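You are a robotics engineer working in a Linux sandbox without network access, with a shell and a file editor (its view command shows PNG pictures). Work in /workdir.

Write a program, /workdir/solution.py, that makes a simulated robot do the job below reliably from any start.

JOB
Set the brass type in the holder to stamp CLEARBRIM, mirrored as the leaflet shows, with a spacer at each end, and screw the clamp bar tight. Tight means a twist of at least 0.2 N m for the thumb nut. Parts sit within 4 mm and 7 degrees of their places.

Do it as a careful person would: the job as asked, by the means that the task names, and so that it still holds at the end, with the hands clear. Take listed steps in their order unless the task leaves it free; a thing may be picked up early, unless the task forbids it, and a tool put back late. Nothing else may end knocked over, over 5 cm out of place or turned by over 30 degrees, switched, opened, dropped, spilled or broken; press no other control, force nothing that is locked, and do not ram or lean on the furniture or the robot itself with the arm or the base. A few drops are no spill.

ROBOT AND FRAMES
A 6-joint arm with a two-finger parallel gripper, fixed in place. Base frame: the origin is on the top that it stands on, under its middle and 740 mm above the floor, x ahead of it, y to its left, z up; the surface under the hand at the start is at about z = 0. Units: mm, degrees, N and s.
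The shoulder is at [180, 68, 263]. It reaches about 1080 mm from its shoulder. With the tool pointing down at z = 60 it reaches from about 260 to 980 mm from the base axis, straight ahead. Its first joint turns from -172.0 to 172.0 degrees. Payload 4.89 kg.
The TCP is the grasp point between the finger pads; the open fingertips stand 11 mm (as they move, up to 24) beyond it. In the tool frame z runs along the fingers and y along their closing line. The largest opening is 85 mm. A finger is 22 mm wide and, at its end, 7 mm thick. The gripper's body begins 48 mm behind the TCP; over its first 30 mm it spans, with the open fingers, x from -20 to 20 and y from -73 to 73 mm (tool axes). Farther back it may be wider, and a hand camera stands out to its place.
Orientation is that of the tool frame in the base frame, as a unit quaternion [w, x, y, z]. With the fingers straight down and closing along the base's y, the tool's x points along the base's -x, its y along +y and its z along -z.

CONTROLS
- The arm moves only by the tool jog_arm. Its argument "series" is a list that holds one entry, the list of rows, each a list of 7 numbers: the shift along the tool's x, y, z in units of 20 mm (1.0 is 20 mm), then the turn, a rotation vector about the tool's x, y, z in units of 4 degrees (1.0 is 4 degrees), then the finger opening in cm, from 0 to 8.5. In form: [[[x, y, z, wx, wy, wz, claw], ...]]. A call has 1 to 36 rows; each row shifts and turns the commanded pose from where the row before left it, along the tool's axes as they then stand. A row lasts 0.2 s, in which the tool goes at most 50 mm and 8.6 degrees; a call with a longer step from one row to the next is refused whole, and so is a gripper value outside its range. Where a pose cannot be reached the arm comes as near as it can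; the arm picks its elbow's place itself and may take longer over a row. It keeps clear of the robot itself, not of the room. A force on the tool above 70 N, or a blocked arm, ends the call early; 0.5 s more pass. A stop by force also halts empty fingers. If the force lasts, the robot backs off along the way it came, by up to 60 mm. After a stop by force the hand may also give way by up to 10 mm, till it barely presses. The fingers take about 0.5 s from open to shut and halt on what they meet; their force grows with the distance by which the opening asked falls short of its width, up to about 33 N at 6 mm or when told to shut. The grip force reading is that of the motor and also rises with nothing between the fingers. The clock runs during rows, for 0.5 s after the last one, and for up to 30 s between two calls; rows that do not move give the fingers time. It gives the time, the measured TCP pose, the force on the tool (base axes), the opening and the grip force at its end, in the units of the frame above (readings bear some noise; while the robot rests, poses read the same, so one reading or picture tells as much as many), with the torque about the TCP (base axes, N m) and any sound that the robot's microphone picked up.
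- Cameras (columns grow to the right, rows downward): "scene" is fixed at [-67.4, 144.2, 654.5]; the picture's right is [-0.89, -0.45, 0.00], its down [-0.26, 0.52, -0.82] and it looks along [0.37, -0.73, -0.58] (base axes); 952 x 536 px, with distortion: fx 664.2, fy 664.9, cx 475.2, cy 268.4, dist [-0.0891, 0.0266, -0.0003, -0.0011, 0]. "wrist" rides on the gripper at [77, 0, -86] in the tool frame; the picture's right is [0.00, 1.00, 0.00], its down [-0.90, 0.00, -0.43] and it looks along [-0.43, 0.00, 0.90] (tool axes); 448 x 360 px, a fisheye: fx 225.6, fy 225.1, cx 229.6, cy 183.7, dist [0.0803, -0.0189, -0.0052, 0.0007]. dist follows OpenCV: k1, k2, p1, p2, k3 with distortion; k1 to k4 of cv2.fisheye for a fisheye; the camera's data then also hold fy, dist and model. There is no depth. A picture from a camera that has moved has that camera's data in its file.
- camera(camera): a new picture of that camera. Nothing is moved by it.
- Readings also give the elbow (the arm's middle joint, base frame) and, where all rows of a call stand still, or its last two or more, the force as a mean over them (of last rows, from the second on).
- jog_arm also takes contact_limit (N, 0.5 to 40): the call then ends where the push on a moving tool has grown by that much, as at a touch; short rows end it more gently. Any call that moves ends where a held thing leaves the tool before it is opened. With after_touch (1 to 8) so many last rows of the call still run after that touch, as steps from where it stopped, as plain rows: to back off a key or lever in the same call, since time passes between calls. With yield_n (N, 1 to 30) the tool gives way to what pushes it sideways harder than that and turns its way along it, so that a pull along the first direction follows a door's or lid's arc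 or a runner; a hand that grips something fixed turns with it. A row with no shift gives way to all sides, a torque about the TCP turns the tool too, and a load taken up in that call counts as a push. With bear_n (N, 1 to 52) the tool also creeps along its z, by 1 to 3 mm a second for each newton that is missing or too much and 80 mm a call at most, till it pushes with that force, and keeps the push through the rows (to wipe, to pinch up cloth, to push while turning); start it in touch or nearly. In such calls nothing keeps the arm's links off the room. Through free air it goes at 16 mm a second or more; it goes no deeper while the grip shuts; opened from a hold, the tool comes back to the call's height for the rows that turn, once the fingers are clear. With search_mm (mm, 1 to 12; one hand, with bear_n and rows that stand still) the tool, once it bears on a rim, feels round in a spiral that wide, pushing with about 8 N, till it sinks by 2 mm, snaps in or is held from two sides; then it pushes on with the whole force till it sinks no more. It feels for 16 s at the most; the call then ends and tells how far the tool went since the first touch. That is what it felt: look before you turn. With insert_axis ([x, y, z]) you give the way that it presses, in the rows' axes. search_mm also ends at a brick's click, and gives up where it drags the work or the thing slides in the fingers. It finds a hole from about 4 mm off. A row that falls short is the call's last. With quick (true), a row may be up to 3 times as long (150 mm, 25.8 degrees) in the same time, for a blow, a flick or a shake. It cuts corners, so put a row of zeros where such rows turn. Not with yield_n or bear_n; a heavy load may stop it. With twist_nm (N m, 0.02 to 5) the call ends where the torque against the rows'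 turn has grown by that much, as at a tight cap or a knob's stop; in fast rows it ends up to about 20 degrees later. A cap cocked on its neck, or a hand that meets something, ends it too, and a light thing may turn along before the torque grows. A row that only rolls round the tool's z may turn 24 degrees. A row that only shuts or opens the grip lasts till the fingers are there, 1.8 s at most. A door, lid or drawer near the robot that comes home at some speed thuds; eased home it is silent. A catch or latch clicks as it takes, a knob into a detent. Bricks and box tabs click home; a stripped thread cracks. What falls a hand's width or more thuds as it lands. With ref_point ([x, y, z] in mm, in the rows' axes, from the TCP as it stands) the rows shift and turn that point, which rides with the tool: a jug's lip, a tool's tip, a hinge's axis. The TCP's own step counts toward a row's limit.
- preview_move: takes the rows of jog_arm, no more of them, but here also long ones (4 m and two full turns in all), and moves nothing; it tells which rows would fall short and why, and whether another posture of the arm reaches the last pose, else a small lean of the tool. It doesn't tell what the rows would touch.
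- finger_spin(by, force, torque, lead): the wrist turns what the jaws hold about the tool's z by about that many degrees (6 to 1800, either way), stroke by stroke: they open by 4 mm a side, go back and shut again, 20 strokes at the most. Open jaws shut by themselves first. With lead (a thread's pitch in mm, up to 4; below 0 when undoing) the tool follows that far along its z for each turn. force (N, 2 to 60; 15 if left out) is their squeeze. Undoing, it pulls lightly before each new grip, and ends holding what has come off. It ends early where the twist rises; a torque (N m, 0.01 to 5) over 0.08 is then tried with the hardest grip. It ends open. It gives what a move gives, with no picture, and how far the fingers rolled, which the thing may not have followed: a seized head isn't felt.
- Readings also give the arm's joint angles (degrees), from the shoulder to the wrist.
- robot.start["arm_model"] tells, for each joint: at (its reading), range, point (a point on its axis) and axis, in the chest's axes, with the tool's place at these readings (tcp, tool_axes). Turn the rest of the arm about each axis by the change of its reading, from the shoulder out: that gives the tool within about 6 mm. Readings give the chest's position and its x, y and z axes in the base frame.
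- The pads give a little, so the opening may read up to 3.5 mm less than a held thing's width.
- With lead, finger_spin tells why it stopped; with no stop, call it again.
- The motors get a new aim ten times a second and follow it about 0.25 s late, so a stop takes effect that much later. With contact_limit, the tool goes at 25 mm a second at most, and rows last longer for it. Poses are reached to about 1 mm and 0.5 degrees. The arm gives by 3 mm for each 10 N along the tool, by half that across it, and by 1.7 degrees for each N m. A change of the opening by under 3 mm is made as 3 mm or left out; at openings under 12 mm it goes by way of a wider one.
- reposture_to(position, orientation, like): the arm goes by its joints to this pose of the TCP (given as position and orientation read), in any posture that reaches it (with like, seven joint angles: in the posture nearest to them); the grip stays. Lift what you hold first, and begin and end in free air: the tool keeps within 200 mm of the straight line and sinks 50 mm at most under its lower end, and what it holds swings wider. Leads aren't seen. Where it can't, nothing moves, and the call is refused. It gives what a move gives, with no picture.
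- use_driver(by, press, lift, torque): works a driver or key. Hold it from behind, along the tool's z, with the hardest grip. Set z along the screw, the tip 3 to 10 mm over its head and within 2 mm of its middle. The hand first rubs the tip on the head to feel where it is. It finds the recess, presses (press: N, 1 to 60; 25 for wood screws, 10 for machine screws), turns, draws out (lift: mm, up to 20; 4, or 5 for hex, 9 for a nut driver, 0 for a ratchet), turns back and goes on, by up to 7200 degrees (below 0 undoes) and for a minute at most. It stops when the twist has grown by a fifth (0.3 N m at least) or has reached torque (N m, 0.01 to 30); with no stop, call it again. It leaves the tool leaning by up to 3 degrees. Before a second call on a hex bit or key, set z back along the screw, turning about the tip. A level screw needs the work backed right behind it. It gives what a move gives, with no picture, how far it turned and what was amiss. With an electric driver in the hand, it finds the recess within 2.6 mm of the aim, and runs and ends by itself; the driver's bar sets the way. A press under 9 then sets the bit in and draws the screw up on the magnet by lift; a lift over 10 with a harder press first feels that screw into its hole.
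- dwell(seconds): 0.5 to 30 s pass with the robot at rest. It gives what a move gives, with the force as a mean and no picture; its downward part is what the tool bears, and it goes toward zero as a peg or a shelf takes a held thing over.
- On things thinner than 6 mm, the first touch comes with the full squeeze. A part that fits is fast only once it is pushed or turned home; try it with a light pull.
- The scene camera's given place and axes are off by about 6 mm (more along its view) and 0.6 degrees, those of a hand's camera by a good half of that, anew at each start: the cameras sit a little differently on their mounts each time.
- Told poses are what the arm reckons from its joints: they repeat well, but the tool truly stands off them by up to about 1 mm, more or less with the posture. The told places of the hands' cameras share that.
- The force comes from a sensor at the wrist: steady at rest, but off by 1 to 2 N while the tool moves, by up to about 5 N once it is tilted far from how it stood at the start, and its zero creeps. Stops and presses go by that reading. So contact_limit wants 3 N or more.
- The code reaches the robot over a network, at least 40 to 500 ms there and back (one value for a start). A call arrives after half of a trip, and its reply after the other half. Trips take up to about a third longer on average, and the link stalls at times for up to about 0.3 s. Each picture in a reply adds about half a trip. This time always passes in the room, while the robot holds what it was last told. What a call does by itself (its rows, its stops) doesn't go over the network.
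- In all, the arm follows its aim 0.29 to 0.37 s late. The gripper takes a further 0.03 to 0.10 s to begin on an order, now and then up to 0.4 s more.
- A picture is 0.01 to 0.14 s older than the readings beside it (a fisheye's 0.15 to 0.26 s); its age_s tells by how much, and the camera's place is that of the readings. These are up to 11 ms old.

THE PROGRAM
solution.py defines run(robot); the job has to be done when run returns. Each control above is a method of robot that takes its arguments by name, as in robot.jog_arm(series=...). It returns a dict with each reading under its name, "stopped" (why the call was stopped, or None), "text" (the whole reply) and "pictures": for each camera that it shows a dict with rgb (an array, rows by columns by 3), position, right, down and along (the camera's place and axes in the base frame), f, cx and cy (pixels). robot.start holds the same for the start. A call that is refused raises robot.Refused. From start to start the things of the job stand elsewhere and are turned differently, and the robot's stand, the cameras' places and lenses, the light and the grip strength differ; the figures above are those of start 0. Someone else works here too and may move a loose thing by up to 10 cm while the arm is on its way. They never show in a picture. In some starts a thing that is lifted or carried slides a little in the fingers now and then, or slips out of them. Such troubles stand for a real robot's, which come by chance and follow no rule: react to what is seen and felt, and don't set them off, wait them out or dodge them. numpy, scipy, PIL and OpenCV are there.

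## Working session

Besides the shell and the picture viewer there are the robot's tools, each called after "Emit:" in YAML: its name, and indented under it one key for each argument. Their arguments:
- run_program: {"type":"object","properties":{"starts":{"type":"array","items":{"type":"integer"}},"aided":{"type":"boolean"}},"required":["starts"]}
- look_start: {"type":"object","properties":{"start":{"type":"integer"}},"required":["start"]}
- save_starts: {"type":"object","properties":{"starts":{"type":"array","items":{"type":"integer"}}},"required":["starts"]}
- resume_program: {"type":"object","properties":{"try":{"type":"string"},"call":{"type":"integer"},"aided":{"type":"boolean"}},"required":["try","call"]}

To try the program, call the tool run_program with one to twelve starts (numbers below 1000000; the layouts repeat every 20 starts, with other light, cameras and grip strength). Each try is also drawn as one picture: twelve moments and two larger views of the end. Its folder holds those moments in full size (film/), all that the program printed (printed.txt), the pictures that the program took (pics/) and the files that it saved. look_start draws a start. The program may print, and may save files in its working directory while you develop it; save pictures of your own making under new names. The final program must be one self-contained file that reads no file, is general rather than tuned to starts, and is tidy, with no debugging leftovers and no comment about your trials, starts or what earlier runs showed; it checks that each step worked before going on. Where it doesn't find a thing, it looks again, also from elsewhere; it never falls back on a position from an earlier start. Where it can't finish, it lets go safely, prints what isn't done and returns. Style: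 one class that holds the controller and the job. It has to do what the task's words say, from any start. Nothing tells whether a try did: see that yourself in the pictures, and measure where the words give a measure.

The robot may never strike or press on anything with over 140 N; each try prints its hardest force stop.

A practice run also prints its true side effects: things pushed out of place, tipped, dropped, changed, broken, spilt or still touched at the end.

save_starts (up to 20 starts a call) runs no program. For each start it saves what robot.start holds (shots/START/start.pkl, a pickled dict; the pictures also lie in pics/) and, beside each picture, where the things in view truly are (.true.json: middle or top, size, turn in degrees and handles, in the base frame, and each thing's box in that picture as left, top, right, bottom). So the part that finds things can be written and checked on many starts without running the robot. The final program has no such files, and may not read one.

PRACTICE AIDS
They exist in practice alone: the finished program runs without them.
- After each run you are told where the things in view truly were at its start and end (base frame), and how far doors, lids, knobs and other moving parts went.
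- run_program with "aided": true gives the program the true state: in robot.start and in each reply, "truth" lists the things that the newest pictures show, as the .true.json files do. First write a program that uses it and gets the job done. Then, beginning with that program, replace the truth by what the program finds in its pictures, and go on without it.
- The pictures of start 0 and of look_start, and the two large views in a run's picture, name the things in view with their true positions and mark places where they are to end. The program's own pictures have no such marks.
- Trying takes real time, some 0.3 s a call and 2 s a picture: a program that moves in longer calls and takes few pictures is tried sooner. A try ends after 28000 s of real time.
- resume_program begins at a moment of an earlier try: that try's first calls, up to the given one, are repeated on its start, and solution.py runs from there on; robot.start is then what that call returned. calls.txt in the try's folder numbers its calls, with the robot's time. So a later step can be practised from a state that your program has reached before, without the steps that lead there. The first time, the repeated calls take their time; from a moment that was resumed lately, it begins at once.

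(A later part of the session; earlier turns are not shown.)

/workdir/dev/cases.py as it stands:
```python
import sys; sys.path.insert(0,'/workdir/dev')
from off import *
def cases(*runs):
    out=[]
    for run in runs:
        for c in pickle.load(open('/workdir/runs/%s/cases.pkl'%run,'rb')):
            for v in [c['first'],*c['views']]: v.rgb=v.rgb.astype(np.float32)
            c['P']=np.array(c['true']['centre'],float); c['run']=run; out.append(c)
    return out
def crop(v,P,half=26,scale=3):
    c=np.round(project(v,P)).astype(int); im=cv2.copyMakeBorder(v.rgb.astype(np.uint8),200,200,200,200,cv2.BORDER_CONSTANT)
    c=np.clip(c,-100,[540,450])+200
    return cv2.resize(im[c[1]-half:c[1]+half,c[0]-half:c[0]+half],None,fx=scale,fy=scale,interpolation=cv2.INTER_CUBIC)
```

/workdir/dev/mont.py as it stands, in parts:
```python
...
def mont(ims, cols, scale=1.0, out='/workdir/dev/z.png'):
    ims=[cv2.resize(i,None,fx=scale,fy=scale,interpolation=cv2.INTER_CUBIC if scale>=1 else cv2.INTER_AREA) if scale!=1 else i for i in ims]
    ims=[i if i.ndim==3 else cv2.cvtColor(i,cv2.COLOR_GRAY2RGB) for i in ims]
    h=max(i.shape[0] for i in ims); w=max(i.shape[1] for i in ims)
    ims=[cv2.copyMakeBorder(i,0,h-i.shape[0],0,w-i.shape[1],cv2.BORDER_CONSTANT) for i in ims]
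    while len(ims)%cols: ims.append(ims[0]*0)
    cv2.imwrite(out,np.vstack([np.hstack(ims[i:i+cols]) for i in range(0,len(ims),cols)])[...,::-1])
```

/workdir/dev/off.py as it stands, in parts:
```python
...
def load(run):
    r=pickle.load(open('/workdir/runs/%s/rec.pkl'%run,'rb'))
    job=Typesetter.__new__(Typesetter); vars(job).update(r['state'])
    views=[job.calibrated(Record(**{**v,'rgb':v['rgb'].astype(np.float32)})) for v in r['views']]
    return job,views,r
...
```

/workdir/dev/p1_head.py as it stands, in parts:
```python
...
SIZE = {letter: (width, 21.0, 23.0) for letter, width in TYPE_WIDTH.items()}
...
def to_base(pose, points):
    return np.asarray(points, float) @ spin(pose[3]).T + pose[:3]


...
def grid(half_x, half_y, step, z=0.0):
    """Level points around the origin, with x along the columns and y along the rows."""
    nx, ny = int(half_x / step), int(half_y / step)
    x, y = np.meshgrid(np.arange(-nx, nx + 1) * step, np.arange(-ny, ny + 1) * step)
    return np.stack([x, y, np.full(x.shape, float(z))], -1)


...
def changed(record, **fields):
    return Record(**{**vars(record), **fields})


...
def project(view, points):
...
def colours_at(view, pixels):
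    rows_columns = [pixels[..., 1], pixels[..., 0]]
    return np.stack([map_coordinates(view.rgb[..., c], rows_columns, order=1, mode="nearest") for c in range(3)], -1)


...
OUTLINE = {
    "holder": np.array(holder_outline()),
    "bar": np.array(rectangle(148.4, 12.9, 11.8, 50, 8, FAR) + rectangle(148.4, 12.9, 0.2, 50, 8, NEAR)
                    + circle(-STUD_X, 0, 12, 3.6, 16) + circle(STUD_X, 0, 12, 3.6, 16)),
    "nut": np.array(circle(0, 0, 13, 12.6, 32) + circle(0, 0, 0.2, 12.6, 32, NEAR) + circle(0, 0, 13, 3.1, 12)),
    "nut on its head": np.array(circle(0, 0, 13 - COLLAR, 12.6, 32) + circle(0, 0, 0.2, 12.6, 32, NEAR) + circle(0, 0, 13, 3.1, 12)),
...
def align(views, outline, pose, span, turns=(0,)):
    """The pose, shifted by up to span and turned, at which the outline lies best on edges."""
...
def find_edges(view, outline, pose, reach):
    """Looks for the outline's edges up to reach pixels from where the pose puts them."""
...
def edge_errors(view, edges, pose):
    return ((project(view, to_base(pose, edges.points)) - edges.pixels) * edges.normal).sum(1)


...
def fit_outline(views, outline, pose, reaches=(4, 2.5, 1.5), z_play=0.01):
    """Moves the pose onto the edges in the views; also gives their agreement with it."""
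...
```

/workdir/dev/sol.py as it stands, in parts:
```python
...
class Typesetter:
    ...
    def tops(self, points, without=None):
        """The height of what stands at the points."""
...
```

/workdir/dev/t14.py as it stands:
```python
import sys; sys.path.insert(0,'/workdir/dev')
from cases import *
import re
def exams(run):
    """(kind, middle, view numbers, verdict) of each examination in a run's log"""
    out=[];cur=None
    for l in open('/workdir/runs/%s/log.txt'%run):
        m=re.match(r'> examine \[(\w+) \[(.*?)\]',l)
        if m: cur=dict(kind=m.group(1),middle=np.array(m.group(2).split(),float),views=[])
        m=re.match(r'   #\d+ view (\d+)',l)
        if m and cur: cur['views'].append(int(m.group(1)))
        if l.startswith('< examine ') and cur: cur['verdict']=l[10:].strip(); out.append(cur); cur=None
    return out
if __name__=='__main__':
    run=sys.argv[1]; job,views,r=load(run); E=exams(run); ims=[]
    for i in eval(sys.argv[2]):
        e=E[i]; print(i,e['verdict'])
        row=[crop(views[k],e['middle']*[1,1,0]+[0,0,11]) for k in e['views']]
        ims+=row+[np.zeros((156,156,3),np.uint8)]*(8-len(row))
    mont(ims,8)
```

```bash
cd /workdir; grep -v 'preview\|view [0-9]' runs/026_start12/log.txt | awk '/> views_round/{s=1} /< views_round/{s=0} !s' | cut -c1-170 | head -130
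```

```text
> work [] 
> succeeds [<bound method run.<locals>.let_go of <<run_path>.Typesetter object at 0x7fe7d3ff0590>>] 
> let_go [] 
   #1 jog_arm t=165 [418.5, -141.2, 89.4] F [0.9, 0.6, 0.3] Tz 0.0 gap 40.0  
< let_go None 
< succeeds True 
> succeeds [<bound method run.<locals>.trace.<locals>.g of <<run_path>.Typesetter object at 0x7fe7d3ff0590>>] 
> advance [] 
> retrieve [] 
> hunt [spacer [ 444.79 -264.34   20.77]] 
   #2 jog_arm t=166 [418.5, -141.2, 89.4] F [0.6, 0.8, -0.1] Tz 0.0 gap 40.0  
   #4 jog_arm t=167 [418.2, -141.2, 153.5] F [-0.1, 0.7, -0.3] Tz 0.0 gap 40.0  
   #5 jog_arm t=172 [444.7, -311.9, 153.3] F [-0.3, 0.5, 0.4] Tz -0.02 gap 40.0  
> candidates [V spacer] 
< candidates [[ 849.78 -410.59    9.3 ] [ 463.92 -298.49   27.1 ] [ 444.58 -262.92   37.3 ]] 
> examine [spacer [ 444.58 -262.92   37.3 ]] 
< views_round [V V V V V V V V] 
< examine <spacer [ 444.57 -264.81   20.74] up [-1.  0.  0.]> 
< hunt <spacer [ 444.57 -264.81   20.74] up [-1.  0.  0.]> 
> lose [spacer [ 444.57 -264.81   20.74] False] 
< lose None 
> choose_roll [<spacer [ 444.57 -264.81   20.74] up [-1.  0.  0.]>] 
< choose_roll None 
> drag [<spacer [ 444.57 -264.81   20.74] up [-1.  0.  0.]>] 
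   #36 jog_arm t=227 [446.9, -264.2, 89.1] F [-0.1, 0.7, 0.3] Tz 0.01 gap 40.0  
   #37 jog_arm t=228 [446.9, -264.2, 89.0] F [0.1, 0.6, 0.5] Tz 0.01 gap 0.0  
> touch_down [28.74 8.00] 
   #38 jog_arm{'contact_limit': 5} t=231 [447.1, -264.1, 56.1] F [-0.2, 0.8, 0.3] Tz 0.01 gap 0.0  
   #39 jog_arm{'contact_limit': 3} t=233 [447.2, -264.1, 53.5] F [0.2, 0.7, 1.0] Tz 0.0 gap 0.0 stopped in row 7: the force on the tool changed by as much as was aske {'s
   #40 jog_arm{'contact_limit': 3} t=234 [447.2, -264.1, 53.5] F [-0.3, 1.1, 1.6] Tz 0.0 gap 0.0 stopped in row 5: the force on the tool changed by as much as was aske {'
< touch_down 0.76 
   #41 jog_arm t=235 [447.2, -264.1, 53.5] F [-1.0, 2.1, 6.5] Tz 0.02 gap 0.0  
   #42 jog_arm{'contact_limit': 20} t=238 [462.3, -255.5, 53.6] F [-2.1, -0.5, 4.7] Tz 0.0 gap 0.0  
   #43 jog_arm t=239 [462.6, -254.7, 89.0] F [0.5, 1.1, -0.6] Tz -0.01 gap 0.0  
< drag None 
> hunt [spacer [ 444.57 -264.81   20.74]] 
   #44 jog_arm t=240 [462.5, -254.5, 88.9] F [0.3, 0.8, -0.4] Tz -0.01 gap 40.0  
   #46 jog_arm t=242 [462.7, -254.5, 154.3] F [-0.6, 1.5, -0.9] Tz 0.0 gap 40.0  
   #47 jog_arm t=245 [444.4, -311.5, 153.6] F [-0.2, 2.1, 0.2] Tz 0.0 gap 40.0  
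> candidates [V spacer] 
< candidates [[ 849.78 -410.59    9.3 ] [ 463.47 -300.06   27.1 ] [ 458.44 -254.17   36.3 ] [ 459.3  -254.52   21.8 ]] 
> examine [spacer [ 459.3  -254.52   21.8 ]] 
< views_round [V V V V V V V V] 
< examine <spacer [ 460.31 -255.17   20.62] up [-1.  0.  0.]> 
< hunt <spacer [ 460.31 -255.17   20.62] up [-1.  0.  0.]> 
> lose [spacer [ 460.31 -255.17   20.62] False] 
< lose None 
> choose_roll [<spacer [ 460.31 -255.17   20.62] up [-1.  0.  0.]>] 
< choose_roll <spacer [ 460.19 -257.17   17.  ] 86.71 0 -0.00 31 [-2.    0.    4.38] 4.19> 
> lift [<spacer [ 460.31 -255.17   20.62] up [-1.  0.  0.]> <spacer [ 460.19 -257.17   17.  ] 86.71 0 -0.00 31 [-2.    0.    4.38] 4.19>] 
   #78 jog_arm t=299 [461.0, -257.2, 88.9] F [1.0, 0.9, -0.2] Tz 0.0 gap 40.0  
   #79 jog_arm t=300 [461.0, -257.2, 88.8] F [0.8, 1.0, -0.4] Tz 0.0 gap 30.7  
   #80 jog_arm{'contact_limit': 5} t=304 [460.4, -257.0, 41.0] F [0.1, 0.1, 1.1] Tz 0.01 gap 30.7  
   #81 jog_arm t=305 [460.4, -257.0, 41.0] F [-0.3, 0.1, 1.2] Tz 0.01 gap 19.1  
   #82 jog_arm t=306 [460.7, -257.3, 47.2] F [0.0, 0.0, -1.3] Tz -0.01 gap 19.1  
   #83 jog_arm t=307 [460.2, -257.0, 89.0] F [0.0, 0.5, -0.4] Tz -0.01 gap 19.1  
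< lift None 
> put_aside [] 
> carry [[ 549.22 -151.44   -0.2   102.61] 46.00] 
   #85 jog_arm t=309 [550.0, -153.4, 75.0] F [-0.3, -0.1, 0.1] Tz 0.0 gap 19.1  
< carry 4.18 
> touch_down [4.18 8] 
   #86 jog_arm{'contact_limit': 5} t=313 [550.5, -153.7, 30.9] F [0.4, 1.7, 0.2] Tz 0.02 gap 19.1  
   #87 jog_arm{'contact_limit': 3} t=315 [550.2, -153.7, 27.1] F [0.0, 1.1, 0.7] Tz 0.01 gap 18.8 stopped in row 11: the force on the tool changed by as much as was ask {
   #88 jog_arm{'contact_limit': 3} t=317 [550.3, -153.7, 27.1] F [0.0, 1.1, 0.9] Tz 0.01 gap 18.8 stopped in row 4: the force on the tool changed by as much as was aske {
< touch_down -1.08 
> release [] 
   #89 jog_arm t=318 [550.3, -153.7, 27.0] F [-0.6, 1.1, 0.4] Tz 0.01 gap 24.9  
   #90 jog_arm t=319 [549.8, -153.6, 79.6] F [0.3, 0.8, -0.1] Tz 0.0 gap 24.9  
   #91 jog_arm t=320 [549.9, -153.8, 78.5] F [0.3, 1.0, 0.1] Tz 0.0 gap 40.0  
< release None 
> lose [spacer [ 549.22 -151.44   -0.2 ]] 
< lose None 
< put_aside None 
> hunt [spacer [ 549.22 -151.44   -0.2 ]] 
   #92 jog_arm t=321 [549.9, -153.8, 78.6] F [0.5, 1.0, 0.3] Tz 0.01 gap 40.0  
   #94 jog_arm t=322 [549.6, -154.0, 153.8] F [-0.3, 1.2, 0.1] Tz -0.01 gap 40.0  
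   #95 jog_arm t=324 [548.6, -198.5, 153.7] F [-0.2, 1.1, -0.3] Tz 0.0 gap 40.0  
> candidates [V spacer] 
< candidates [[ 849.78 -410.59    9.3 ] [ 464.46 -297.7    27.1 ] [ 549.61 -151.42    7.8 ]] 
> examine [spacer [ 549.61 -151.42    7.8 ]] 
< views_round [V V V V V V V V] 
< examine <spacer [ 549.22 -151.05    6.53] up [-1.  0.  0.]> 
< hunt <spacer [ 549.22 -151.05    6.53] up [-1.  0.  0.]> 
> lose [spacer [ 549.22 -151.05    6.53] False] 
< lose None 
> choose_roll [<spacer [ 549.22 -151.05    6.53] up [-1.  0.  0.]>] 
< choose_roll <spacer [ 547.26 -151.47   10.96] -167.84 60 -30.00 33 [ 4.43 -0.    7.5 ] -2.81> 
> lift [<spacer [ 549.22 -151.05    6.53] up [-1.  0.  0.]> <spacer [ 547.26 -151.47   10.96] -167.84 60 -30.00 33 [ 4.43 -0.    7.5 ] -2.81>] 
   #122 jog_arm t=364 [559.0, -149.5, 85.6] F [-0.4, 1.5, -0.6] Tz 0.09 gap 40.0  
   #123 jog_arm t=366 [566.8, -146.5, 77.2] F [-0.6, 1.0, -0.9] Tz 0.08 gap 40.0  
   #124 jog_arm t=367 [566.9, -146.5, 77.0] F [-0.5, 1.3, -0.8] Tz 0.11 gap 32.8  
   #125 jog_arm{'contact_limit': 5} t=372 [567.4, -146.9, 22.3] F [-0.5, -0.1, 0.5] Tz -0.05 gap 32.8  
   #126 jog_arm t=372 [567.4, -146.9, 22.3] F [-0.4, -0.2, -0.3] Tz -0.07 gap 21.2  
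   #127 jog_arm t=374 [568.0, -146.3, 28.0] F [-0.3, 0.5, -1.2] Tz -0.01 gap 21.2  
   #128 jog_arm t=375 [567.9, -146.6, 76.6] F [-0.3, 0.5, -1.1] Tz -0.01 gap 21.2  
< lift None 
> put_aside [] 
> carry [[ 549.22 -151.44   -0.2   102.61] 46.00] 
   #130 jog_arm t=377 [559.6, -148.7, 73.7] F [0.2, 1.1, -0.9] Tz 0.06 gap 21.2  
   #131 jog_arm t=381 [546.1, -134.4, 74.4] F [0.3, 0.4, 0.5] Tz -0.03 gap 21.2  
< carry 7.30 
> touch_down [7.30 8] 
   #132 jog_arm{'contact_limit': 5} t=385 [546.3, -134.7, 31.4] F [0.0, 0.6, 0.5] Tz -0.01 gap 21.2  
   #133 jog_arm{'contact_limit': 3} t=388 [546.5, -135.1, 27.7] F [0.5, 0.5, 0.0] Tz -0.04 gap 21.2 stopped in row 10: the force on the tool changed by as much as was ask
   #134 jog_arm{'contact_limit': 3} t=389 [546.0, -135.4, 27.7] F [0.7, -0.1, 0.4] Tz -0.06 gap 21.2 stopped in row 4: the force on the tool changed by as much as was ask
< touch_down -0.36 
> release [] 
   #135 jog_arm t=390 [546.1, -135.4, 27.6] F [0.9, 0.1, 0.3] Tz -0.06 gap 27.3  
   #136 jog_arm t=392 [545.8, -135.3, 75.6] F [0.5, -0.2, -0.2] Tz -0.04 gap 27.3  
   #137 jog_arm t=393 [545.9, -135.3, 75.6] F [0.2, -0.5, -0.1] Tz -0.02 gap 40.0  
< release None 
> lose [spacer [ 549.22 -151.44   -0.2 ]] 
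< lose None 
< put_aside None 
> hunt [spacer [ 549.22 -151.44   -0.2 ]] 
   #138 jog_arm t=393 [545.9, -135.3, 75.5] F [0.3, -0.7, 0.0] Tz -0.01 gap 40.0  
   #140 jog_arm t=395 [546.6, -134.9, 150.5] F [0.3, 0.3, -0.2] Tz -0.04 gap 40.0  
   #141 jog_arm t=396 [549.6, -198.8, 153.5] F [0.3, 1.3, 0.5] Tz 0.02 gap 40.0  
> candidates [V spacer] 
< candidates [[ 849.78 -410.59    9.3 ] [ 464.46 -297.7    27.1 ]] 
   #144 jog_arm t=400 [549.4, -248.9, 153.6] F [0.1, 0.7, 0.0] Tz 0.01 gap 40.0  
> candidates [V spacer] 
< candidates [[ 849.78 -410.59    9.3 ] [ 464.46 -297.7    27.1 ] [ 548.47 -149.7     9.3 ]] 
> examine [spacer [ 548.47 -149.7     9.3 ]] 
< views_round [V V V V V V V V] 
< examine None 
   #171 jog_arm t=432 [522.3, -27.8, 154.1] F [0.9, 1.1, -0.6] Tz 0.0 gap 40.0  
   #172 jog_arm t=436 [549.3, -109.2, 153.3] F [0.5, 1.9, 0.7] Tz 0.01 gap 40.0  
> candidates [V spacer] 
```

```bash
cd /workdir/dev; python3 t14.py 026_start12 "range(len(E))"; sed -n '/examine \[spacer \[ 548.47/,$p' ../runs/026_start12/log.txt | grep -v '^   #' | cut -c1-150
```

```text
0 <spacer [ 444.57 -264.81   20.74] up [-1.  0.  0.]>
1 <spacer [ 460.31 -255.17   20.62] up [-1.  0.  0.]>
2 <spacer [ 549.22 -151.05    6.53] up [-1.  0.  0.]>
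3 None
4 None
> examine [spacer [ 548.47 -149.7     9.3 ]] 
> views_round [[ 548.47 -149.7     9.3 ] 66] 
< views_round [V V V V V V V V] 
< examine None 
> candidates [V spacer] 
< candidates [[ 849.78 -410.59    9.3 ] [ 464.46 -297.7    27.1 ] [ 548.33 -148.13    9.3 ] [ 548.79 -147.03   10.3 ]] 
> candidates [V spacer] 
< candidates [[ 849.78 -410.59    9.3 ] [ 464.46 -297.7    27.1 ] [ 548.33 -148.13    9.3 ]] 
> candidates [V spacer] 
< candidates [[ 849.78 -410.59    9.3 ] [ 464.46 -297.7    27.1 ] [ 550.   -147.36    9.3 ] [ 549.7  -149.15   10.3 ]] 
> candidates [V spacer] 
< candidates [[ 849.78 -410.59    9.3 ] [ 464.46 -297.7    27.1 ] [ 546.62 -148.1     9.3 ] [ 549.11 -148.24   10.3 ]] 
> candidates [V spacer] 
< candidates [[ 849.78 -410.59    9.3 ] [ 464.46 -297.7    27.1 ] [ 546.62 -148.1     9.3 ]] 
> candidates [V spacer] 
< candidates [[ 849.78 -410.59    9.3 ] [ 464.46 -297.7    27.1 ] [ 546.62 -148.1     9.3 ]] 
> candidates [V spacer] 
< candidates [[ 849.78 -410.59    9.3 ] [ 464.46 -297.7    27.1 ] [ 546.62 -148.1     9.3 ]] 
> candidates [V spacer] 
< candidates [[ 464.46 -297.7    27.1 ] [ 546.62 -148.1     9.3 ] [ 848.83 -412.33    9.3 ] [ 847.56 -410.37   10.3 ]] 
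> candidates [V spacer] 
< candidates [[ 464.46 -297.7    27.1 ] [ 546.62 -148.1     9.3 ] [ 848.83 -412.33    9.3 ]] 
> candidates [V spacer] 
< candidates [[ 464.46 -297.7    27.1 ] [ 546.62 -148.1     9.3 ] [ 848.83 -412.33    9.3 ]] 
> candidates [V spacer] 
< candidates [[ 464.46 -297.7    27.1 ] [ 546.62 -148.1     9.3 ] [ 848.83 -412.33    9.3 ]] 
> candidates [V spacer] 
< candidates [[ 464.46 -297.7    27.1 ] [ 546.62 -148.1     9.3 ] [ 848.83 -412.33    9.3 ]] 
> candidates [V spacer] 
< candidates [[ 464.46 -297.7    27.1 ] [ 546.62 -148.1     9.3 ] [ 848.83 -412.33    9.3 ]] 
> candidates [V spacer] 
< candidates [[ 464.46 -297.7    27.1 ] [ 546.62 -148.1     9.3 ] [ 848.83 -412.33    9.3 ] [ 328.32 -452.9    10.3 ]] 
> examine [spacer [ 328.32 -452.9    10.3 ]] 
> views_round [[ 328.32 -452.9    10.3 ] 66] 
< views_round [V V V V V V V V] 
< examine None 
> candidates [V spacer] 
< candidates [[ 464.46 -297.7    27.1 ] [ 546.62 -148.1     9.3 ] [ 849.37 -410.74    9.3 ] [ 849.12 -408.63   10.3 ]] 
< hunt None 
!! Mishap: the missing spacer was not found
< succeeds False 
> succeeds [<bound method run.<locals>.let_go of <<run_path>.Typesetter object at 0x7fe7d3ff0590>>] 
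> let_go [] 
< let_go None 
< succeeds True 
> succeeds [<bound method run.<locals>.trace.<locals>.g of <<run_path>.Typesetter object at 0x7fe7d3ff0590>>] 
> advance [] 
> set_piece [<spacer [ 462.12 -290.79   17.6   179.84]>] 
> take [<spacer [ 462.12 -290.79   17.6   179.84]>] 
> find [spacer [ 462.12 -290.79   17.6   179.84]] 
< find <spacer [ 464.46 -297.7    17.6   269.57] 0.78> 
> choose_grip [<spacer [ 464.46 -297.7    17.6   269.57] 0.78> [ 462.12 -290.79   17.6   179.84]] 
< choose_grip <spacer [ 464.46 -297.7    17.6   269.57] 180 [ 464.49 -293.7    29.1 ] 6.84> 
Traceback (most recent call last):
  File "solution.py", line 1679, in run
    getattr(job, globals().get('ENTRY', 'work'))()
    ~~~~~~~~~~~~~~~~~~~~~~~~~~~~~~~~~~~~~~~~~~~~^^
  File "solution.py", line 1659, in g
    r = f(self, *a, **k)
  File "solution.py", line 1613, in work
    if self.succeeds(self.let_go) and self.succeeds(self.advance):
                                      ~~~~~~~~~~~~~^^^^^^^^^^^^^^
  File "solution.py", line 1659, in g
    r = f(self, *a, **k)
  File "solution.py", line 1604, in succeeds
    step()
    ~~~~^^
  File "solution.py", line 1659, in g
    r = f(self, *a, **k)
  File "solution.py", line 1576, in advance
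    self.set_piece(place)
    ~~~~~~~~~~~~~~^^^^^^^
  File "solution.py", line 1659, in g
    r = f(self, *a, **k)
  File "solution.py", line 1421, in set_piece
    self.take(place)
    ~~~~~~~~~^^^^^^^
  File "solution.py", line 1659, in g
    r = f(self, *a, **k)
  File "solution.py", line 1353, in take
    self.open_to(40)
    ~~~~~~~~~~~~^^^^
  File "solution.py", line 884, in open_to
    self.move(self.aim)
    ~~~~~~~~~^^^^^^^^^^
  File "solution.py", line 852, in move
    stopped = self.accept(self.robot.jog_arm(series=[rows[first:first + 36]], **options))["stopped"]
                          ~~~~~~~~~~~~~~~~~~^^^^^^^^^^^^^^^^^^^^^^^^^^^^^^^^^^^^^^^^^^^^
  File "solution.py", line 1639, in call
    if len(calls) > globals().get('MAXCALLS', 1500): raise TimeoutError('call budget')
                                                     ^^^^^^^^^^^^^^^^^^^^^^^^^^^^^^^^^
TimeoutError: call budget

!!     if len(calls) > globals().get('MAXCALLS', 1500): raise TimeoutError('call budget')
                                                     ^^^^^^^^^^^^^^^^^^^^^^^^^^^^^^^^^
TimeoutError: call budget

holder [ 548.85 -281.44   -0.2   179.84] mount [ 0.87  1.41  6.9   0.75 -0.55 -0.3 ] bias [-1.37  1.17 -0.1 ] at [ 76.77   0.02 -84.96] cpu 203.514456
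```

View /workdir/dev/z.png

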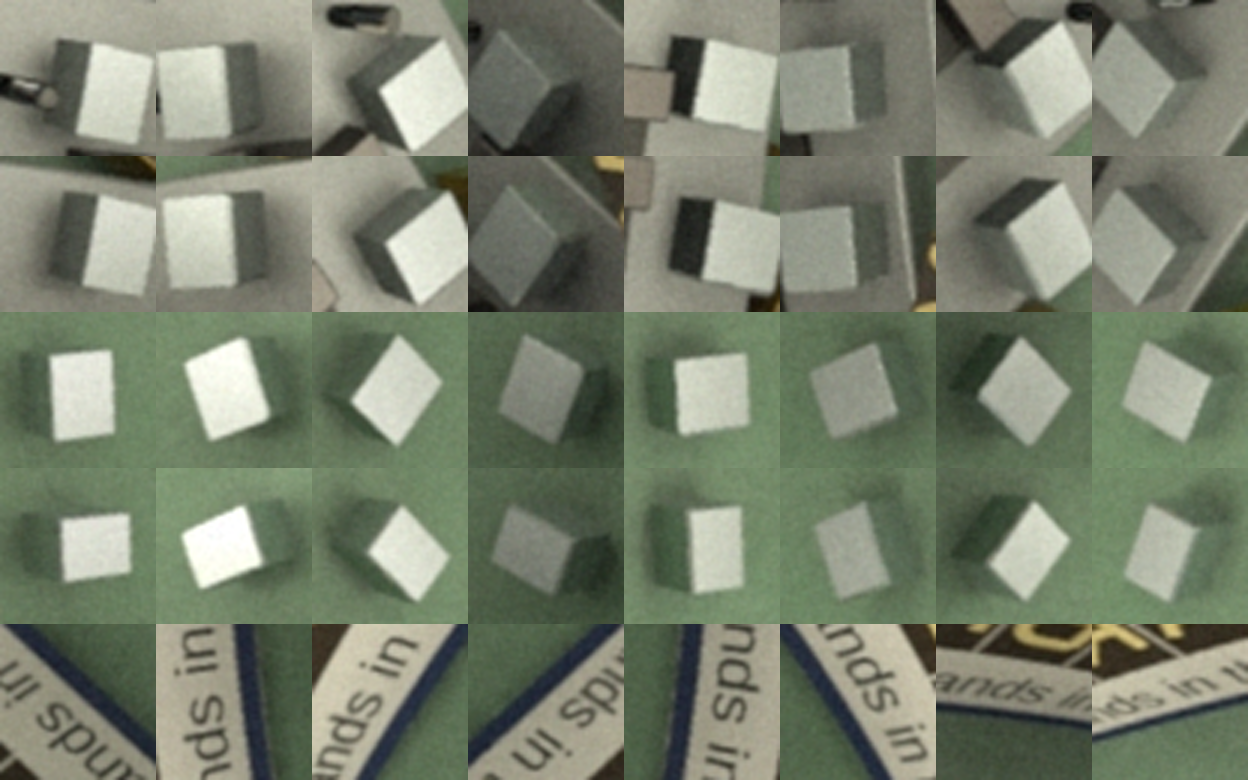

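```bash
cd /workdir/dev; cat > t18.py <<'E'
from t14 import *
for run in sys.argv[1:]:
    job,views,r=load(run); job.things=[];job.places=[]
    seen=[]
    for i,e in enumerate(exams(run)):
        if e['kind']!='spacer' or any(np.linalg.norm(e['middle']-m)<3 and v==e['verdict'][-14:] for m,v in seen): continue
        seen.append((e['middle'],e['verdict'][-14:]))
        V=[views[k] for k in e['views']]; middle=e['middle']
        print(run,i,e['verdict'])
        for name in ('spacer','spacer on its back','spacer on its side'):
            best=None
            for foot in np.unique(job.tops(middle+grid(8,8,4)).round(1)):
                pose=align(V[:4],OUTLINE[name],[*middle[:2],foot,0],9,range(0,180,6))
                pose,score=fit_outline(V,OUTLINE[name],pose,z_play=0.3)
                per=[fit_outline([v],OUTLINE[name],[*pose[:2],foot,pose[3]],(3,2,1.5))[1] for v in V]
                row=(np.mean(per),score,foot,pose,np.array(per))
                if best is None or row[0]+row[1]>best[0]+best[1]: best=row
            print('   %-20s per %.2f joint %.2f foot %.1f'%(name,*best[:3]),*best[3:])
E
python3 t18.py 026_start12 025_start12 025_start9 025_start11 2>&1 | cut -c1-170
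```

```text
026_start12 0 <spacer [ 444.57 -264.81   20.74] up [-1.  0.  0.]>
   spacer               per 0.52 joint 0.41 foot 14.5 [ 443.57 -264.28   11.56   -3.85] [0.53 0.67 0.44 0.53 0.22 0.56 0.5  0.72]
   spacer on its back   per 0.41 joint 0.22 foot 14.5 [ 447.48 -262.59   13.84   89.79] [0.25 0.75 0.33 0.72 0.25 0.31 0.5  0.19]
   spacer on its side   per 0.81 joint 0.66 foot 14.5 [ 444.57 -264.81   12.74  176.64] [0.72 0.92 0.72 0.86 0.75 1.   0.86 0.67]
026_start12 1 <spacer [ 460.31 -255.17   20.62] up [-1.  0.  0.]>
   spacer               per 0.52 joint 0.41 foot 14.5 [ 458.77 -255.67   11.27   -3.19] [0.53 0.36 0.72 0.25 0.72 0.44 0.72 0.44]
   spacer on its back   per 0.38 joint 0.23 foot 14.5 [ 464.4  -248.18   14.56   85.93] [0.33 0.64 0.25 0.72 0.36 0.28 0.28 0.17]
   spacer on its side   per 0.82 joint 0.56 foot 14.5 [ 460.31 -255.17   12.62   -3.29] [0.72 1.   0.72 0.89 0.81 0.75 0.86 0.83]
026_start12 2 <spacer [ 549.22 -151.05    6.53] up [-1.  0.  0.]>
   spacer               per 0.67 joint 0.52 foot -0.2 [ 547.97 -151.46   -3.98   12.52] [0.72 0.72 0.72 0.72 0.72 0.33 0.72 0.72]
   spacer on its back   per 0.31 joint 0.25 foot -0.2 [ 547.19 -152.87   -2.01   12.73] [0.5  0.17 0.5  0.11 0.5  0.19 0.25 0.25]
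   spacer on its side   per 0.86 joint 0.74 foot -0.2 [ 549.22 -151.05   -1.47   12.16] [0.86 0.86 0.83 0.83 0.72 0.86 1.   0.92]
026_start12 3 None
   spacer               per 0.65 joint 0.50 foot -0.2 [ 548.79 -149.41   -0.56  102.52] [0.44 0.72 0.5  0.97 0.53 0.81 0.56 0.67]
   spacer on its back   per 0.60 joint 0.48 foot -0.2 [ 549.04 -149.24   -3.15  102.48] [0.72 0.5  0.72 0.72 0.64 0.33 0.64 0.53]
   spacer on its side   per 0.69 joint 0.48 foot -0.2 [ 548.98 -151.12    2.02  101.24] [0.67 0.72 0.72 0.72 0.64 0.64 0.72 0.67]
026_start12 4 None
   spacer               per 0.49 joint 0.39 foot -0.2 [ 329.91 -455.6    -0.71   89.74] [0.5  0.67 0.5  0.61 0.39 0.53 0.39 0.36]
   spacer on its back   per 0.48 joint 0.45 foot 25.6 [ 322.05 -462.43   25.44   90.19] [0.44 0.5  0.53 0.5  0.42 0.56 0.44 0.44]
   spacer on its side   per 0.52 joint 0.46 foot -0.2 [ 328.31 -458.36   -0.63   90.15] [0.42 0.58 0.44 0.5  0.56 0.5  0.64 0.5 ]
025_start12 0 <spacer [ 444.79 -264.34   20.77] up [-1.  0.  0.]>
   spacer               per 0.35 joint 0.27 foot 14.5 [ 440.9  -266.54   14.24  176.53] [0.42 0.19 0.72 0.19 0.47 0.11 0.28 0.42]
   spacer on its back   per 0.31 joint 0.23 foot 14.5 [ 439.61 -267.53   14.5   176.9 ] [0.47 0.17 0.5  0.19 0.25 0.19 0.28 0.42]
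   spacer on its side   per 0.77 joint 0.64 foot 14.5 [ 444.79 -264.34   12.77   -3.4 ] [0.72 0.86 0.39 0.92 0.78 1.   0.83 0.69]
025_start12 1 None
   spacer               per 0.58 joint 0.40 foot 14.5 [ 443.73 -265.1    12.78  175.94] [0.5  0.39 0.72 0.5  0.72 0.58 0.72 0.53]
   spacer on its back   per 0.28 joint 0.21 foot 14.5 [ 440.59 -267.67   14.53  178.01] [0.44 0.06 0.5  0.17 0.22 0.19 0.25 0.44]
   spacer on its side   per 0.81 joint 0.55 foot 14.5 [ 444.74 -264.79   13.74  176.27] [0.72 0.78 0.72 0.86 0.83 1.   0.89 0.64]
025_start12 2 None
   spacer               per 0.38 joint 0.27 foot 17.6 [ 641.37 -292.22   17.61    0.71] [0.61 0.67 0.36 0.31 0.06 0.39 0.22 0.39]
   spacer on its back   per 0.34 joint 0.23 foot 17.6 [ 644.55 -291.37   18.01    1.81] [0.58 0.56 0.25 0.36 0.14 0.53 0.08 0.22]
   spacer on its side   per 0.40 joint 0.26 foot 26.8 [ 631.66 -291.63   26.93   90.  ] [0.78 0.61 0.14 0.36 0.36 0.28 0.08 0.56]
025_start12 6 <spacer [ 444.47 -264.35   20.83] up [-1.  0.  0.]>
   spacer               per 0.39 joint 0.25 foot 14.5 [ 440.85 -266.18   13.68   -3.15] [0.5  0.11 0.72 0.22 0.44 0.19 0.42 0.5 ]
   spacer on its back   per 0.37 joint 0.22 foot 14.5 [ 448.49 -261.96   14.94   86.09] [0.   0.72 0.31 0.72 0.17 0.36 0.5  0.19]
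   spacer on its side   per 0.81 joint 0.58 foot 14.5 [ 444.47 -264.35   12.83  176.13] [0.72 0.92 0.72 0.89 0.75 1.   0.81 0.64]
025_start12 10 None
   spacer               per 0.53 joint 0.38 foot -0.2 [ 307.8  -455.17   -1.18   92.11] [0.47 0.75 0.47 0.53 0.72 0.5  0.36 0.47]
   spacer on its back   per 0.55 joint 0.32 foot -0.2 [ 300.33 -454.56   -1.22   88.44] [0.58 0.72 0.42 0.5  0.78 0.53 0.39 0.44]
   spacer on its side   per 0.55 joint 0.39 foot 6.6 [ 308.07 -459.86    6.14   90.21] [0.5  0.58 0.5  0.58 0.53 0.58 0.56 0.58]
025_start9 0 <spacer [511.62 -73.15   9.92] up [0. 0. 1.]>
   spacer               per 0.78 joint 0.79 foot 0.6 [511.62 -73.15   0.42 145.78] [0.97 0.97 0.72 0.86 0.72 0.72 0.69 0.58]
   spacer on its back   per 0.53 joint 0.55 foot 0.6 [511.47 -73.42  -1.21 146.37] [0.5  0.56 0.5  0.5  0.5  0.5  0.53 0.64]
   spacer on its side   per 0.70 joint 0.55 foot 0.6 [510.05 -72.16   3.22 146.49] [0.72 0.69 0.72 0.69 0.69 0.69 0.72 0.67]
025_start9 2 <spacer [490.06 -50.42   9.79] up [0. 0. 1.]>
   spacer               per 0.78 joint 0.83 foot 0.6 [490.06 -50.42   0.29  19.27] [0.83 0.92 0.75 0.81 0.72 0.72 0.72 0.75]
   spacer on its back   per 0.52 joint 0.67 foot 0.6 [489.87 -49.92  -1.61  20.09] [0.5  0.64 0.5  0.5  0.5  0.5  0.5  0.5 ]
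   spacer on its side   per 0.70 joint 0.62 foot 0.6 [488.33 -51.04   3.21  20.  ] [0.69 0.69 0.69 0.67 0.75 0.67 0.72 0.72]
025_start9 3 <spacer [460.84 -50.89   9.7 ] up [0. 0. 1.]>
   spacer               per 0.79 joint 0.77 foot 0.6 [460.84 -50.89   0.2  106.91] [0.75 0.72 0.72 1.   0.78 0.83 0.86 0.64]
   spacer on its back   per 0.57 joint 0.61 foot 0.6 [460.5  -51.02  -1.66 107.54] [0.5  0.5  0.5  0.5  0.75 0.75 0.58 0.5 ]
   spacer on its side   per 0.70 joint 0.58 foot 0.6 [461.5  -52.87   3.   107.47] [0.69 0.67 0.86 0.67 0.69 0.69 0.67 0.69]
025_start9 14 <spacer [700.41 -79.83   9.83] up [0. 0. 1.]>
   spacer               per 1.00 joint 0.95 foot 0.6 [700.41 -79.83   0.33 115.97] [1. 1. 1. 1. 1. 1. 1. 1.]
   spacer on its back   per 0.78 joint 0.75 foot 0.6 [699.33 -80.38  -1.79 115.96] [0.78 0.78 0.78 0.78 0.78 0.78 0.78 0.78]
   spacer on its side   per 0.62 joint 0.70 foot 0.6 [700.97 -81.01   3.14 116.05] [0.58 0.58 0.64 0.53 0.58 0.72 0.64 0.72]
025_start11 0 <spacer [227.11 -46.29   9.79] up [0. 0. 1.]>
   spacer               per 0.99 joint 0.69 foot 0.2 [227.11 -46.29   0.29 129.37] [1.   0.94 1.   1.   1.  ]
   spacer on its back   per 0.78 joint 0.49 foot 0.2 [228.   -46.37  -0.14 129.52] [0.78 0.78 0.78 0.78 0.78]
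   spacer on its side   per 0.64 joint 0.51 foot 0.2 [227.92 -47.3    3.15 129.06] [0.69 0.53 0.56 0.72 0.72]
025_start11 1 <spacer [399.99 -71.2    9.09] up [0. 0. 1.]>
   spacer               per 1.00 joint 0.82 foot 0.2 [399.99 -71.2   -0.41 101.12] [1. 1. 1. 1. 1. 1. 1. 1.]
   spacer on its back   per 0.78 joint 0.64 foot 0.2 [398.83 -71.44  -2.48 100.86] [0.78 0.78 0.78 0.78 0.78 0.78 0.78 0.78]
   spacer on its side   per 0.66 joint 0.65 foot 0.2 [399.74 -69.87   2.52 100.75] [0.78 0.5  0.56 0.72 0.64 0.72 0.67 0.72]
025_start11 2 <spacer [ 428.28 -144.13    7.78] up [-1.  0.  0.]>
   spacer               per 0.69 joint 0.60 foot 0.2 [ 427.04 -144.15   -3.23    0.33] [0.72 0.44 0.72 0.72 0.72 0.72 0.72 0.72]
   spacer on its back   per 0.44 joint 0.40 foot 0.2 [ 428.25 -143.78   -3.17    1.39] [0.5  0.22 0.5  0.5  0.28 0.5  0.5  0.5 ]
   spacer on its side   per 0.91 joint 0.75 foot 0.2 [ 428.28 -144.13   -0.22    0.8 ] [1.   0.86 1.   0.97 0.72 0.69 1.   1.  ]
025_start11 3 <spacer [ 400.01 -129.78    7.83] up [-1.  0.  0.]>
   spacer               per 0.63 joint 0.62 foot 0.2 [ 400.07 -131.1    -3.22   92.15] [0.72 0.28 0.72 0.72 0.72 0.42 0.72 0.72]
   spacer on its back   per 0.43 joint 0.32 foot 0.2 [ 399.92 -129.82   -3.14   92.44] [0.5  0.28 0.5  0.5  0.5  0.19 0.5  0.5 ]
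   spacer on its side   per 0.93 joint 0.78 foot 0.2 [ 400.01 -129.78   -0.17   92.1 ] [0.86 0.89 0.72 1.   1.   1.   1.   1.  ]
025_start11 4 <spacer [ 401.04 -130.42    9.56] up [0. 0. 1.]>
   spacer               per 1.00 joint 0.88 foot 0.2 [ 401.04 -130.42    0.06   92.29] [1. 1. 1. 1. 1. 1. 1. 1.]
   spacer on its back   per 0.78 joint 0.65 foot 0.2 [ 399.88 -130.48   -1.93   92.06] [0.78 0.78 0.78 0.78 0.78 0.78 0.78 0.78]
   spacer on its side   per 0.60 joint 0.63 foot 0.2 [ 401.12 -131.73    2.99   92.61] [0.61 0.5  0.56 0.56 0.72 0.69 0.58 0.56]
025_start11 5 <spacer [430.26 -99.69   9.11] up [0. 0. 1.]>
   spacer               per 1.00 joint 0.76 foot 0.2 [430.26 -99.69  -0.39  99.71] [1. 1. 1. 1. 1. 1. 1. 1.]
   spacer on its back   per 0.78 joint 0.62 foot 0.2 [431.49 -99.49  -2.5   99.58] [0.78 0.78 0.78 0.78 0.78 0.78 0.78 0.78]
   spacer on its side   per 0.61 joint 0.57 foot 0.2 [430.03 -98.36   2.5   99.73] [0.67 0.5  0.53 0.64 0.53 0.64 0.72 0.64]
```

```bash
cd /workdir/dev; cat > t19.py <<'E'
from t14 import *
def size(v,name,pose,gamma):
    w=changed(v,rgb=255*(v.rgb/255)**gamma)
    O=OUTLINE[name]; out=np.column_stack([O[:,4],-O[:,3],0*O[:,3]])
    b=np.zeros(4)
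    for reach in (3,2,1.5):
        O2=O.copy(); O2[:,:3]+=out*[b[2],b[3],0]
        p=pose+[b[0],b[1],0,0]
        e=find_edges(w,O2,p,reach)
        if len(e.points)<20: return [np.nan]*2
        half=np.array(SIZE[name][:2])/2+b[2:]
        sg=np.c_[np.sign(e.points[:,:2])*(abs(abs(e.points[:,:2])-half)<0.01),np.zeros(len(e.points))]
        f=lambda x: edge_errors(w,changed(e,points=e.points+sg*[x[2],x[3],0]),p+[x[0],x[1],0,x[4]])
        b+=least_squares(f,np.zeros(5),loss='cauchy',f_scale=0.5).x[:4]
    return b[2:]*2
for run,i,name,pose in [('026_start12',3,'spacer',[548.79,-149.41,-0.2,102.52]),('026_start12',2,'spacer on its side',[549.22,-151.05,-0.2,12.16]),('025_start9',0,'spacer',[511.62,-73.15,0.6,145.78]),('025_start9',14,'spacer',[700.41,-79.83,0.6,115.97]),('025_start11',1,'spacer',[399.99,-71.2,0.2,101.12])]:
    job,views,r=load(run); e=exams(run)[i]; pose=np.array(pose)
    print(run,name,job.mount,[int(colours_at(views[k],project(views[k],to_base(pose,[[0,0,SIZE[name][2]]]))).mean()) for k in e['views']])
    for g in (1,1.6,2.2):
        s=np.array([size(views[k],name,pose,g) for k in e['views']]); print('  ',g,s[:,0],s[:,1])
E
python3 t19.py
```

```text
026_start12 spacer [ 0.87  1.41  6.9   0.75 -0.55 -0.3 ] [213, 250, 218, 122, 199, 158, 202, 177]
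   1 [-1.26 -0.92 -1.05 -0.31 -1.07  0.16 -1.16 -0.96] [-1.09 -0.53 -1.08 -0.53 -1.08 -0.97 -1.02 -0.91]
   1.6 [-1.44 -1.1  -1.26 -0.48 -1.31  0.03 -1.42 -1.15] [-1.29 -0.77 -1.3  -0.76 -1.23 -1.06 -1.2  -1.07]
   2.2 [-1.59 -1.24 -1.44 -0.67 -1.49 -0.11 -1.64 -1.29] [-1.51 -0.98 -1.48 -0.95 -1.37 -1.17 -1.35 -1.22]
026_start12 spacer on its side [ 0.87  1.41  6.9   0.75 -0.55 -0.3 ] [224, 239, 206, 131, 197, 139, 165, 179]
   1 [-0.82  0.88 -0.8   0.79 -0.8  -0.64  0.25 -0.68] [0.03 0.27 0.21 0.63 0.38 0.61 0.22 0.56]
   1.6 [-1.05  0.6  -1.02  0.59 -0.97 -0.84  0.04 -0.84] [-0.14  0.08  0.01  0.5   0.15  0.5  -0.05  0.42]
   2.2 [-1.27  0.37 -1.22  0.42 -1.1  -0.98 -0.16 -0.98] [-0.31 -0.08 -0.16  0.38 -0.01  0.4  -0.27  0.32]
025_start9 spacer [ 2.36  1.5  -4.   -0.31 -0.24  0.06] [239, 244, 226, 127, 228, 155, 207, 198]
   1 [-0.76 -0.64 -0.8  -0.74 -0.89 -0.93 -0.8  -0.96] [-0.58 -0.66 -0.28  0.1  -0.65 -0.65 -0.85 -1.09]
   1.6 [-1.08 -0.99 -1.11 -0.99 -1.15 -1.15 -1.24 -1.2 ] [-0.94 -0.94 -0.72 -0.23 -0.96 -0.87 -1.1  -1.27]
   2.2 [-1.39 -1.29 -1.37 -1.21 -1.38 -1.34 -1.47 -1.42] [-1.24 -1.19 -1.17 -0.55 -1.27 -1.07 -1.37 -1.44]
025_start9 spacer [ 2.36  1.5  -4.   -0.31 -0.24  0.06] [241, 243, 241, 133, 216, 166, 221, 183]
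   1 [0.16 0.16 0.09 0.37 0.38 0.51 0.47 0.36] [0.44 0.56 0.62 0.65 0.41 0.25 0.31 0.21]
   1.6 [-0.11 -0.12 -0.16  0.18  0.1   0.3   0.11  0.14] [ 0.13  0.25  0.28  0.38  0.15  0.07  0.09 -0.01]
   2.2 [-0.36 -0.37 -0.4   0.01 -0.14  0.11 -0.19 -0.05] [-0.13 -0.02 -0.02  0.14 -0.06 -0.11 -0.14 -0.22]
025_start11 spacer [ 0.41 -2.73  0.13  0.37 -0.05 -0.04] [250, 220, 247, 125, 212, 163, 207, 200]
   1 [0.13 0.1  0.24 0.38 0.35 0.42 0.28 0.2 ] [0.4  0.64 0.56 0.33 0.34 0.19 0.35 0.25]
   1.6 [-0.12 -0.14 -0.03  0.22  0.06  0.24 -0.06  0.03] [0.03 0.34 0.26 0.13 0.16 0.06 0.1  0.03]
   2.2 [-0.35 -0.37 -0.27  0.08 -0.16  0.08 -0.35 -0.14] [-0.18  0.07 -0.01 -0.06 -0.01 -0.1  -0.12 -0.18]
```

```bash
cd /workdir/dev; cat > t20.py <<'E'
from t14 import *
ims=[]
def big(v,p,half=22):
    c=project(v,np.array(p,float)).astype(int)
    im=v.rgb[max(c[1]-half,0):c[1]+half,max(c[0]-half,0):c[0]+half]
    return cv2.resize(np.clip(255*(im/255)**0.8,0,255).astype(np.uint8),(300,300),interpolation=cv2.INTER_CUBIC)
job,views,r=load('025_start9')
for k in (46,59,71): ims.append(big(views[k],[490,-50.5,12] if k==46 else [461,-51,12] if k==59 else [461,-51,12],30))
e=exams('025_start9')[14]; print(e['views'])
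ims+= [big(views[k],[700.4,-79.8,12],30) for k in (240,e['views'][2],e['views'][3])]
job,views,r=load('025_start11'); e=exams('025_start11')[2]
ims+= [big(views[k],[428.3,-144.1,8],28) for k in e['views'][:6]]
mont(ims,6)
E
python3 t20.py; python3 - <<'E'
import json
for t in json.load(open('/workdir/shots/9/pics/000_scene.true.json'))['things']:
    if 'spacer' in t['name'] or 'bar' in t['name']: print(t)
E
```

```text
[231, 232, 233, 234, 235, 236, 237, 238]
{'name': 'end spacer', 'centre': [821.0, -294.0, 10.0], 'size': [16.0, 21.0, 19.0], 'yaw': -34.0, 'tilt': 0, 'foot_top_z': [0.0, 19.0], 'box': [311, 266, 325, 282]}
{'name': 'end spacer', 'centre': [311.0, -218.0, 10.0], 'size': [16.0, 21.0, 19.0], 'yaw': 62.0, 'tilt': 0, 'foot_top_z': [0.0, 19.0], 'box': [598, 143, 613, 157]}
{'name': 'clamp bar', 'centre': [435.0, 33.0, 6.0], 'size': [297.0, 26.0, 12.0], 'yaw': -8.0, 'tilt': 0, 'foot_top_z': [0.0, 12.0], 'box': [550, 265, 722, 362]}
```

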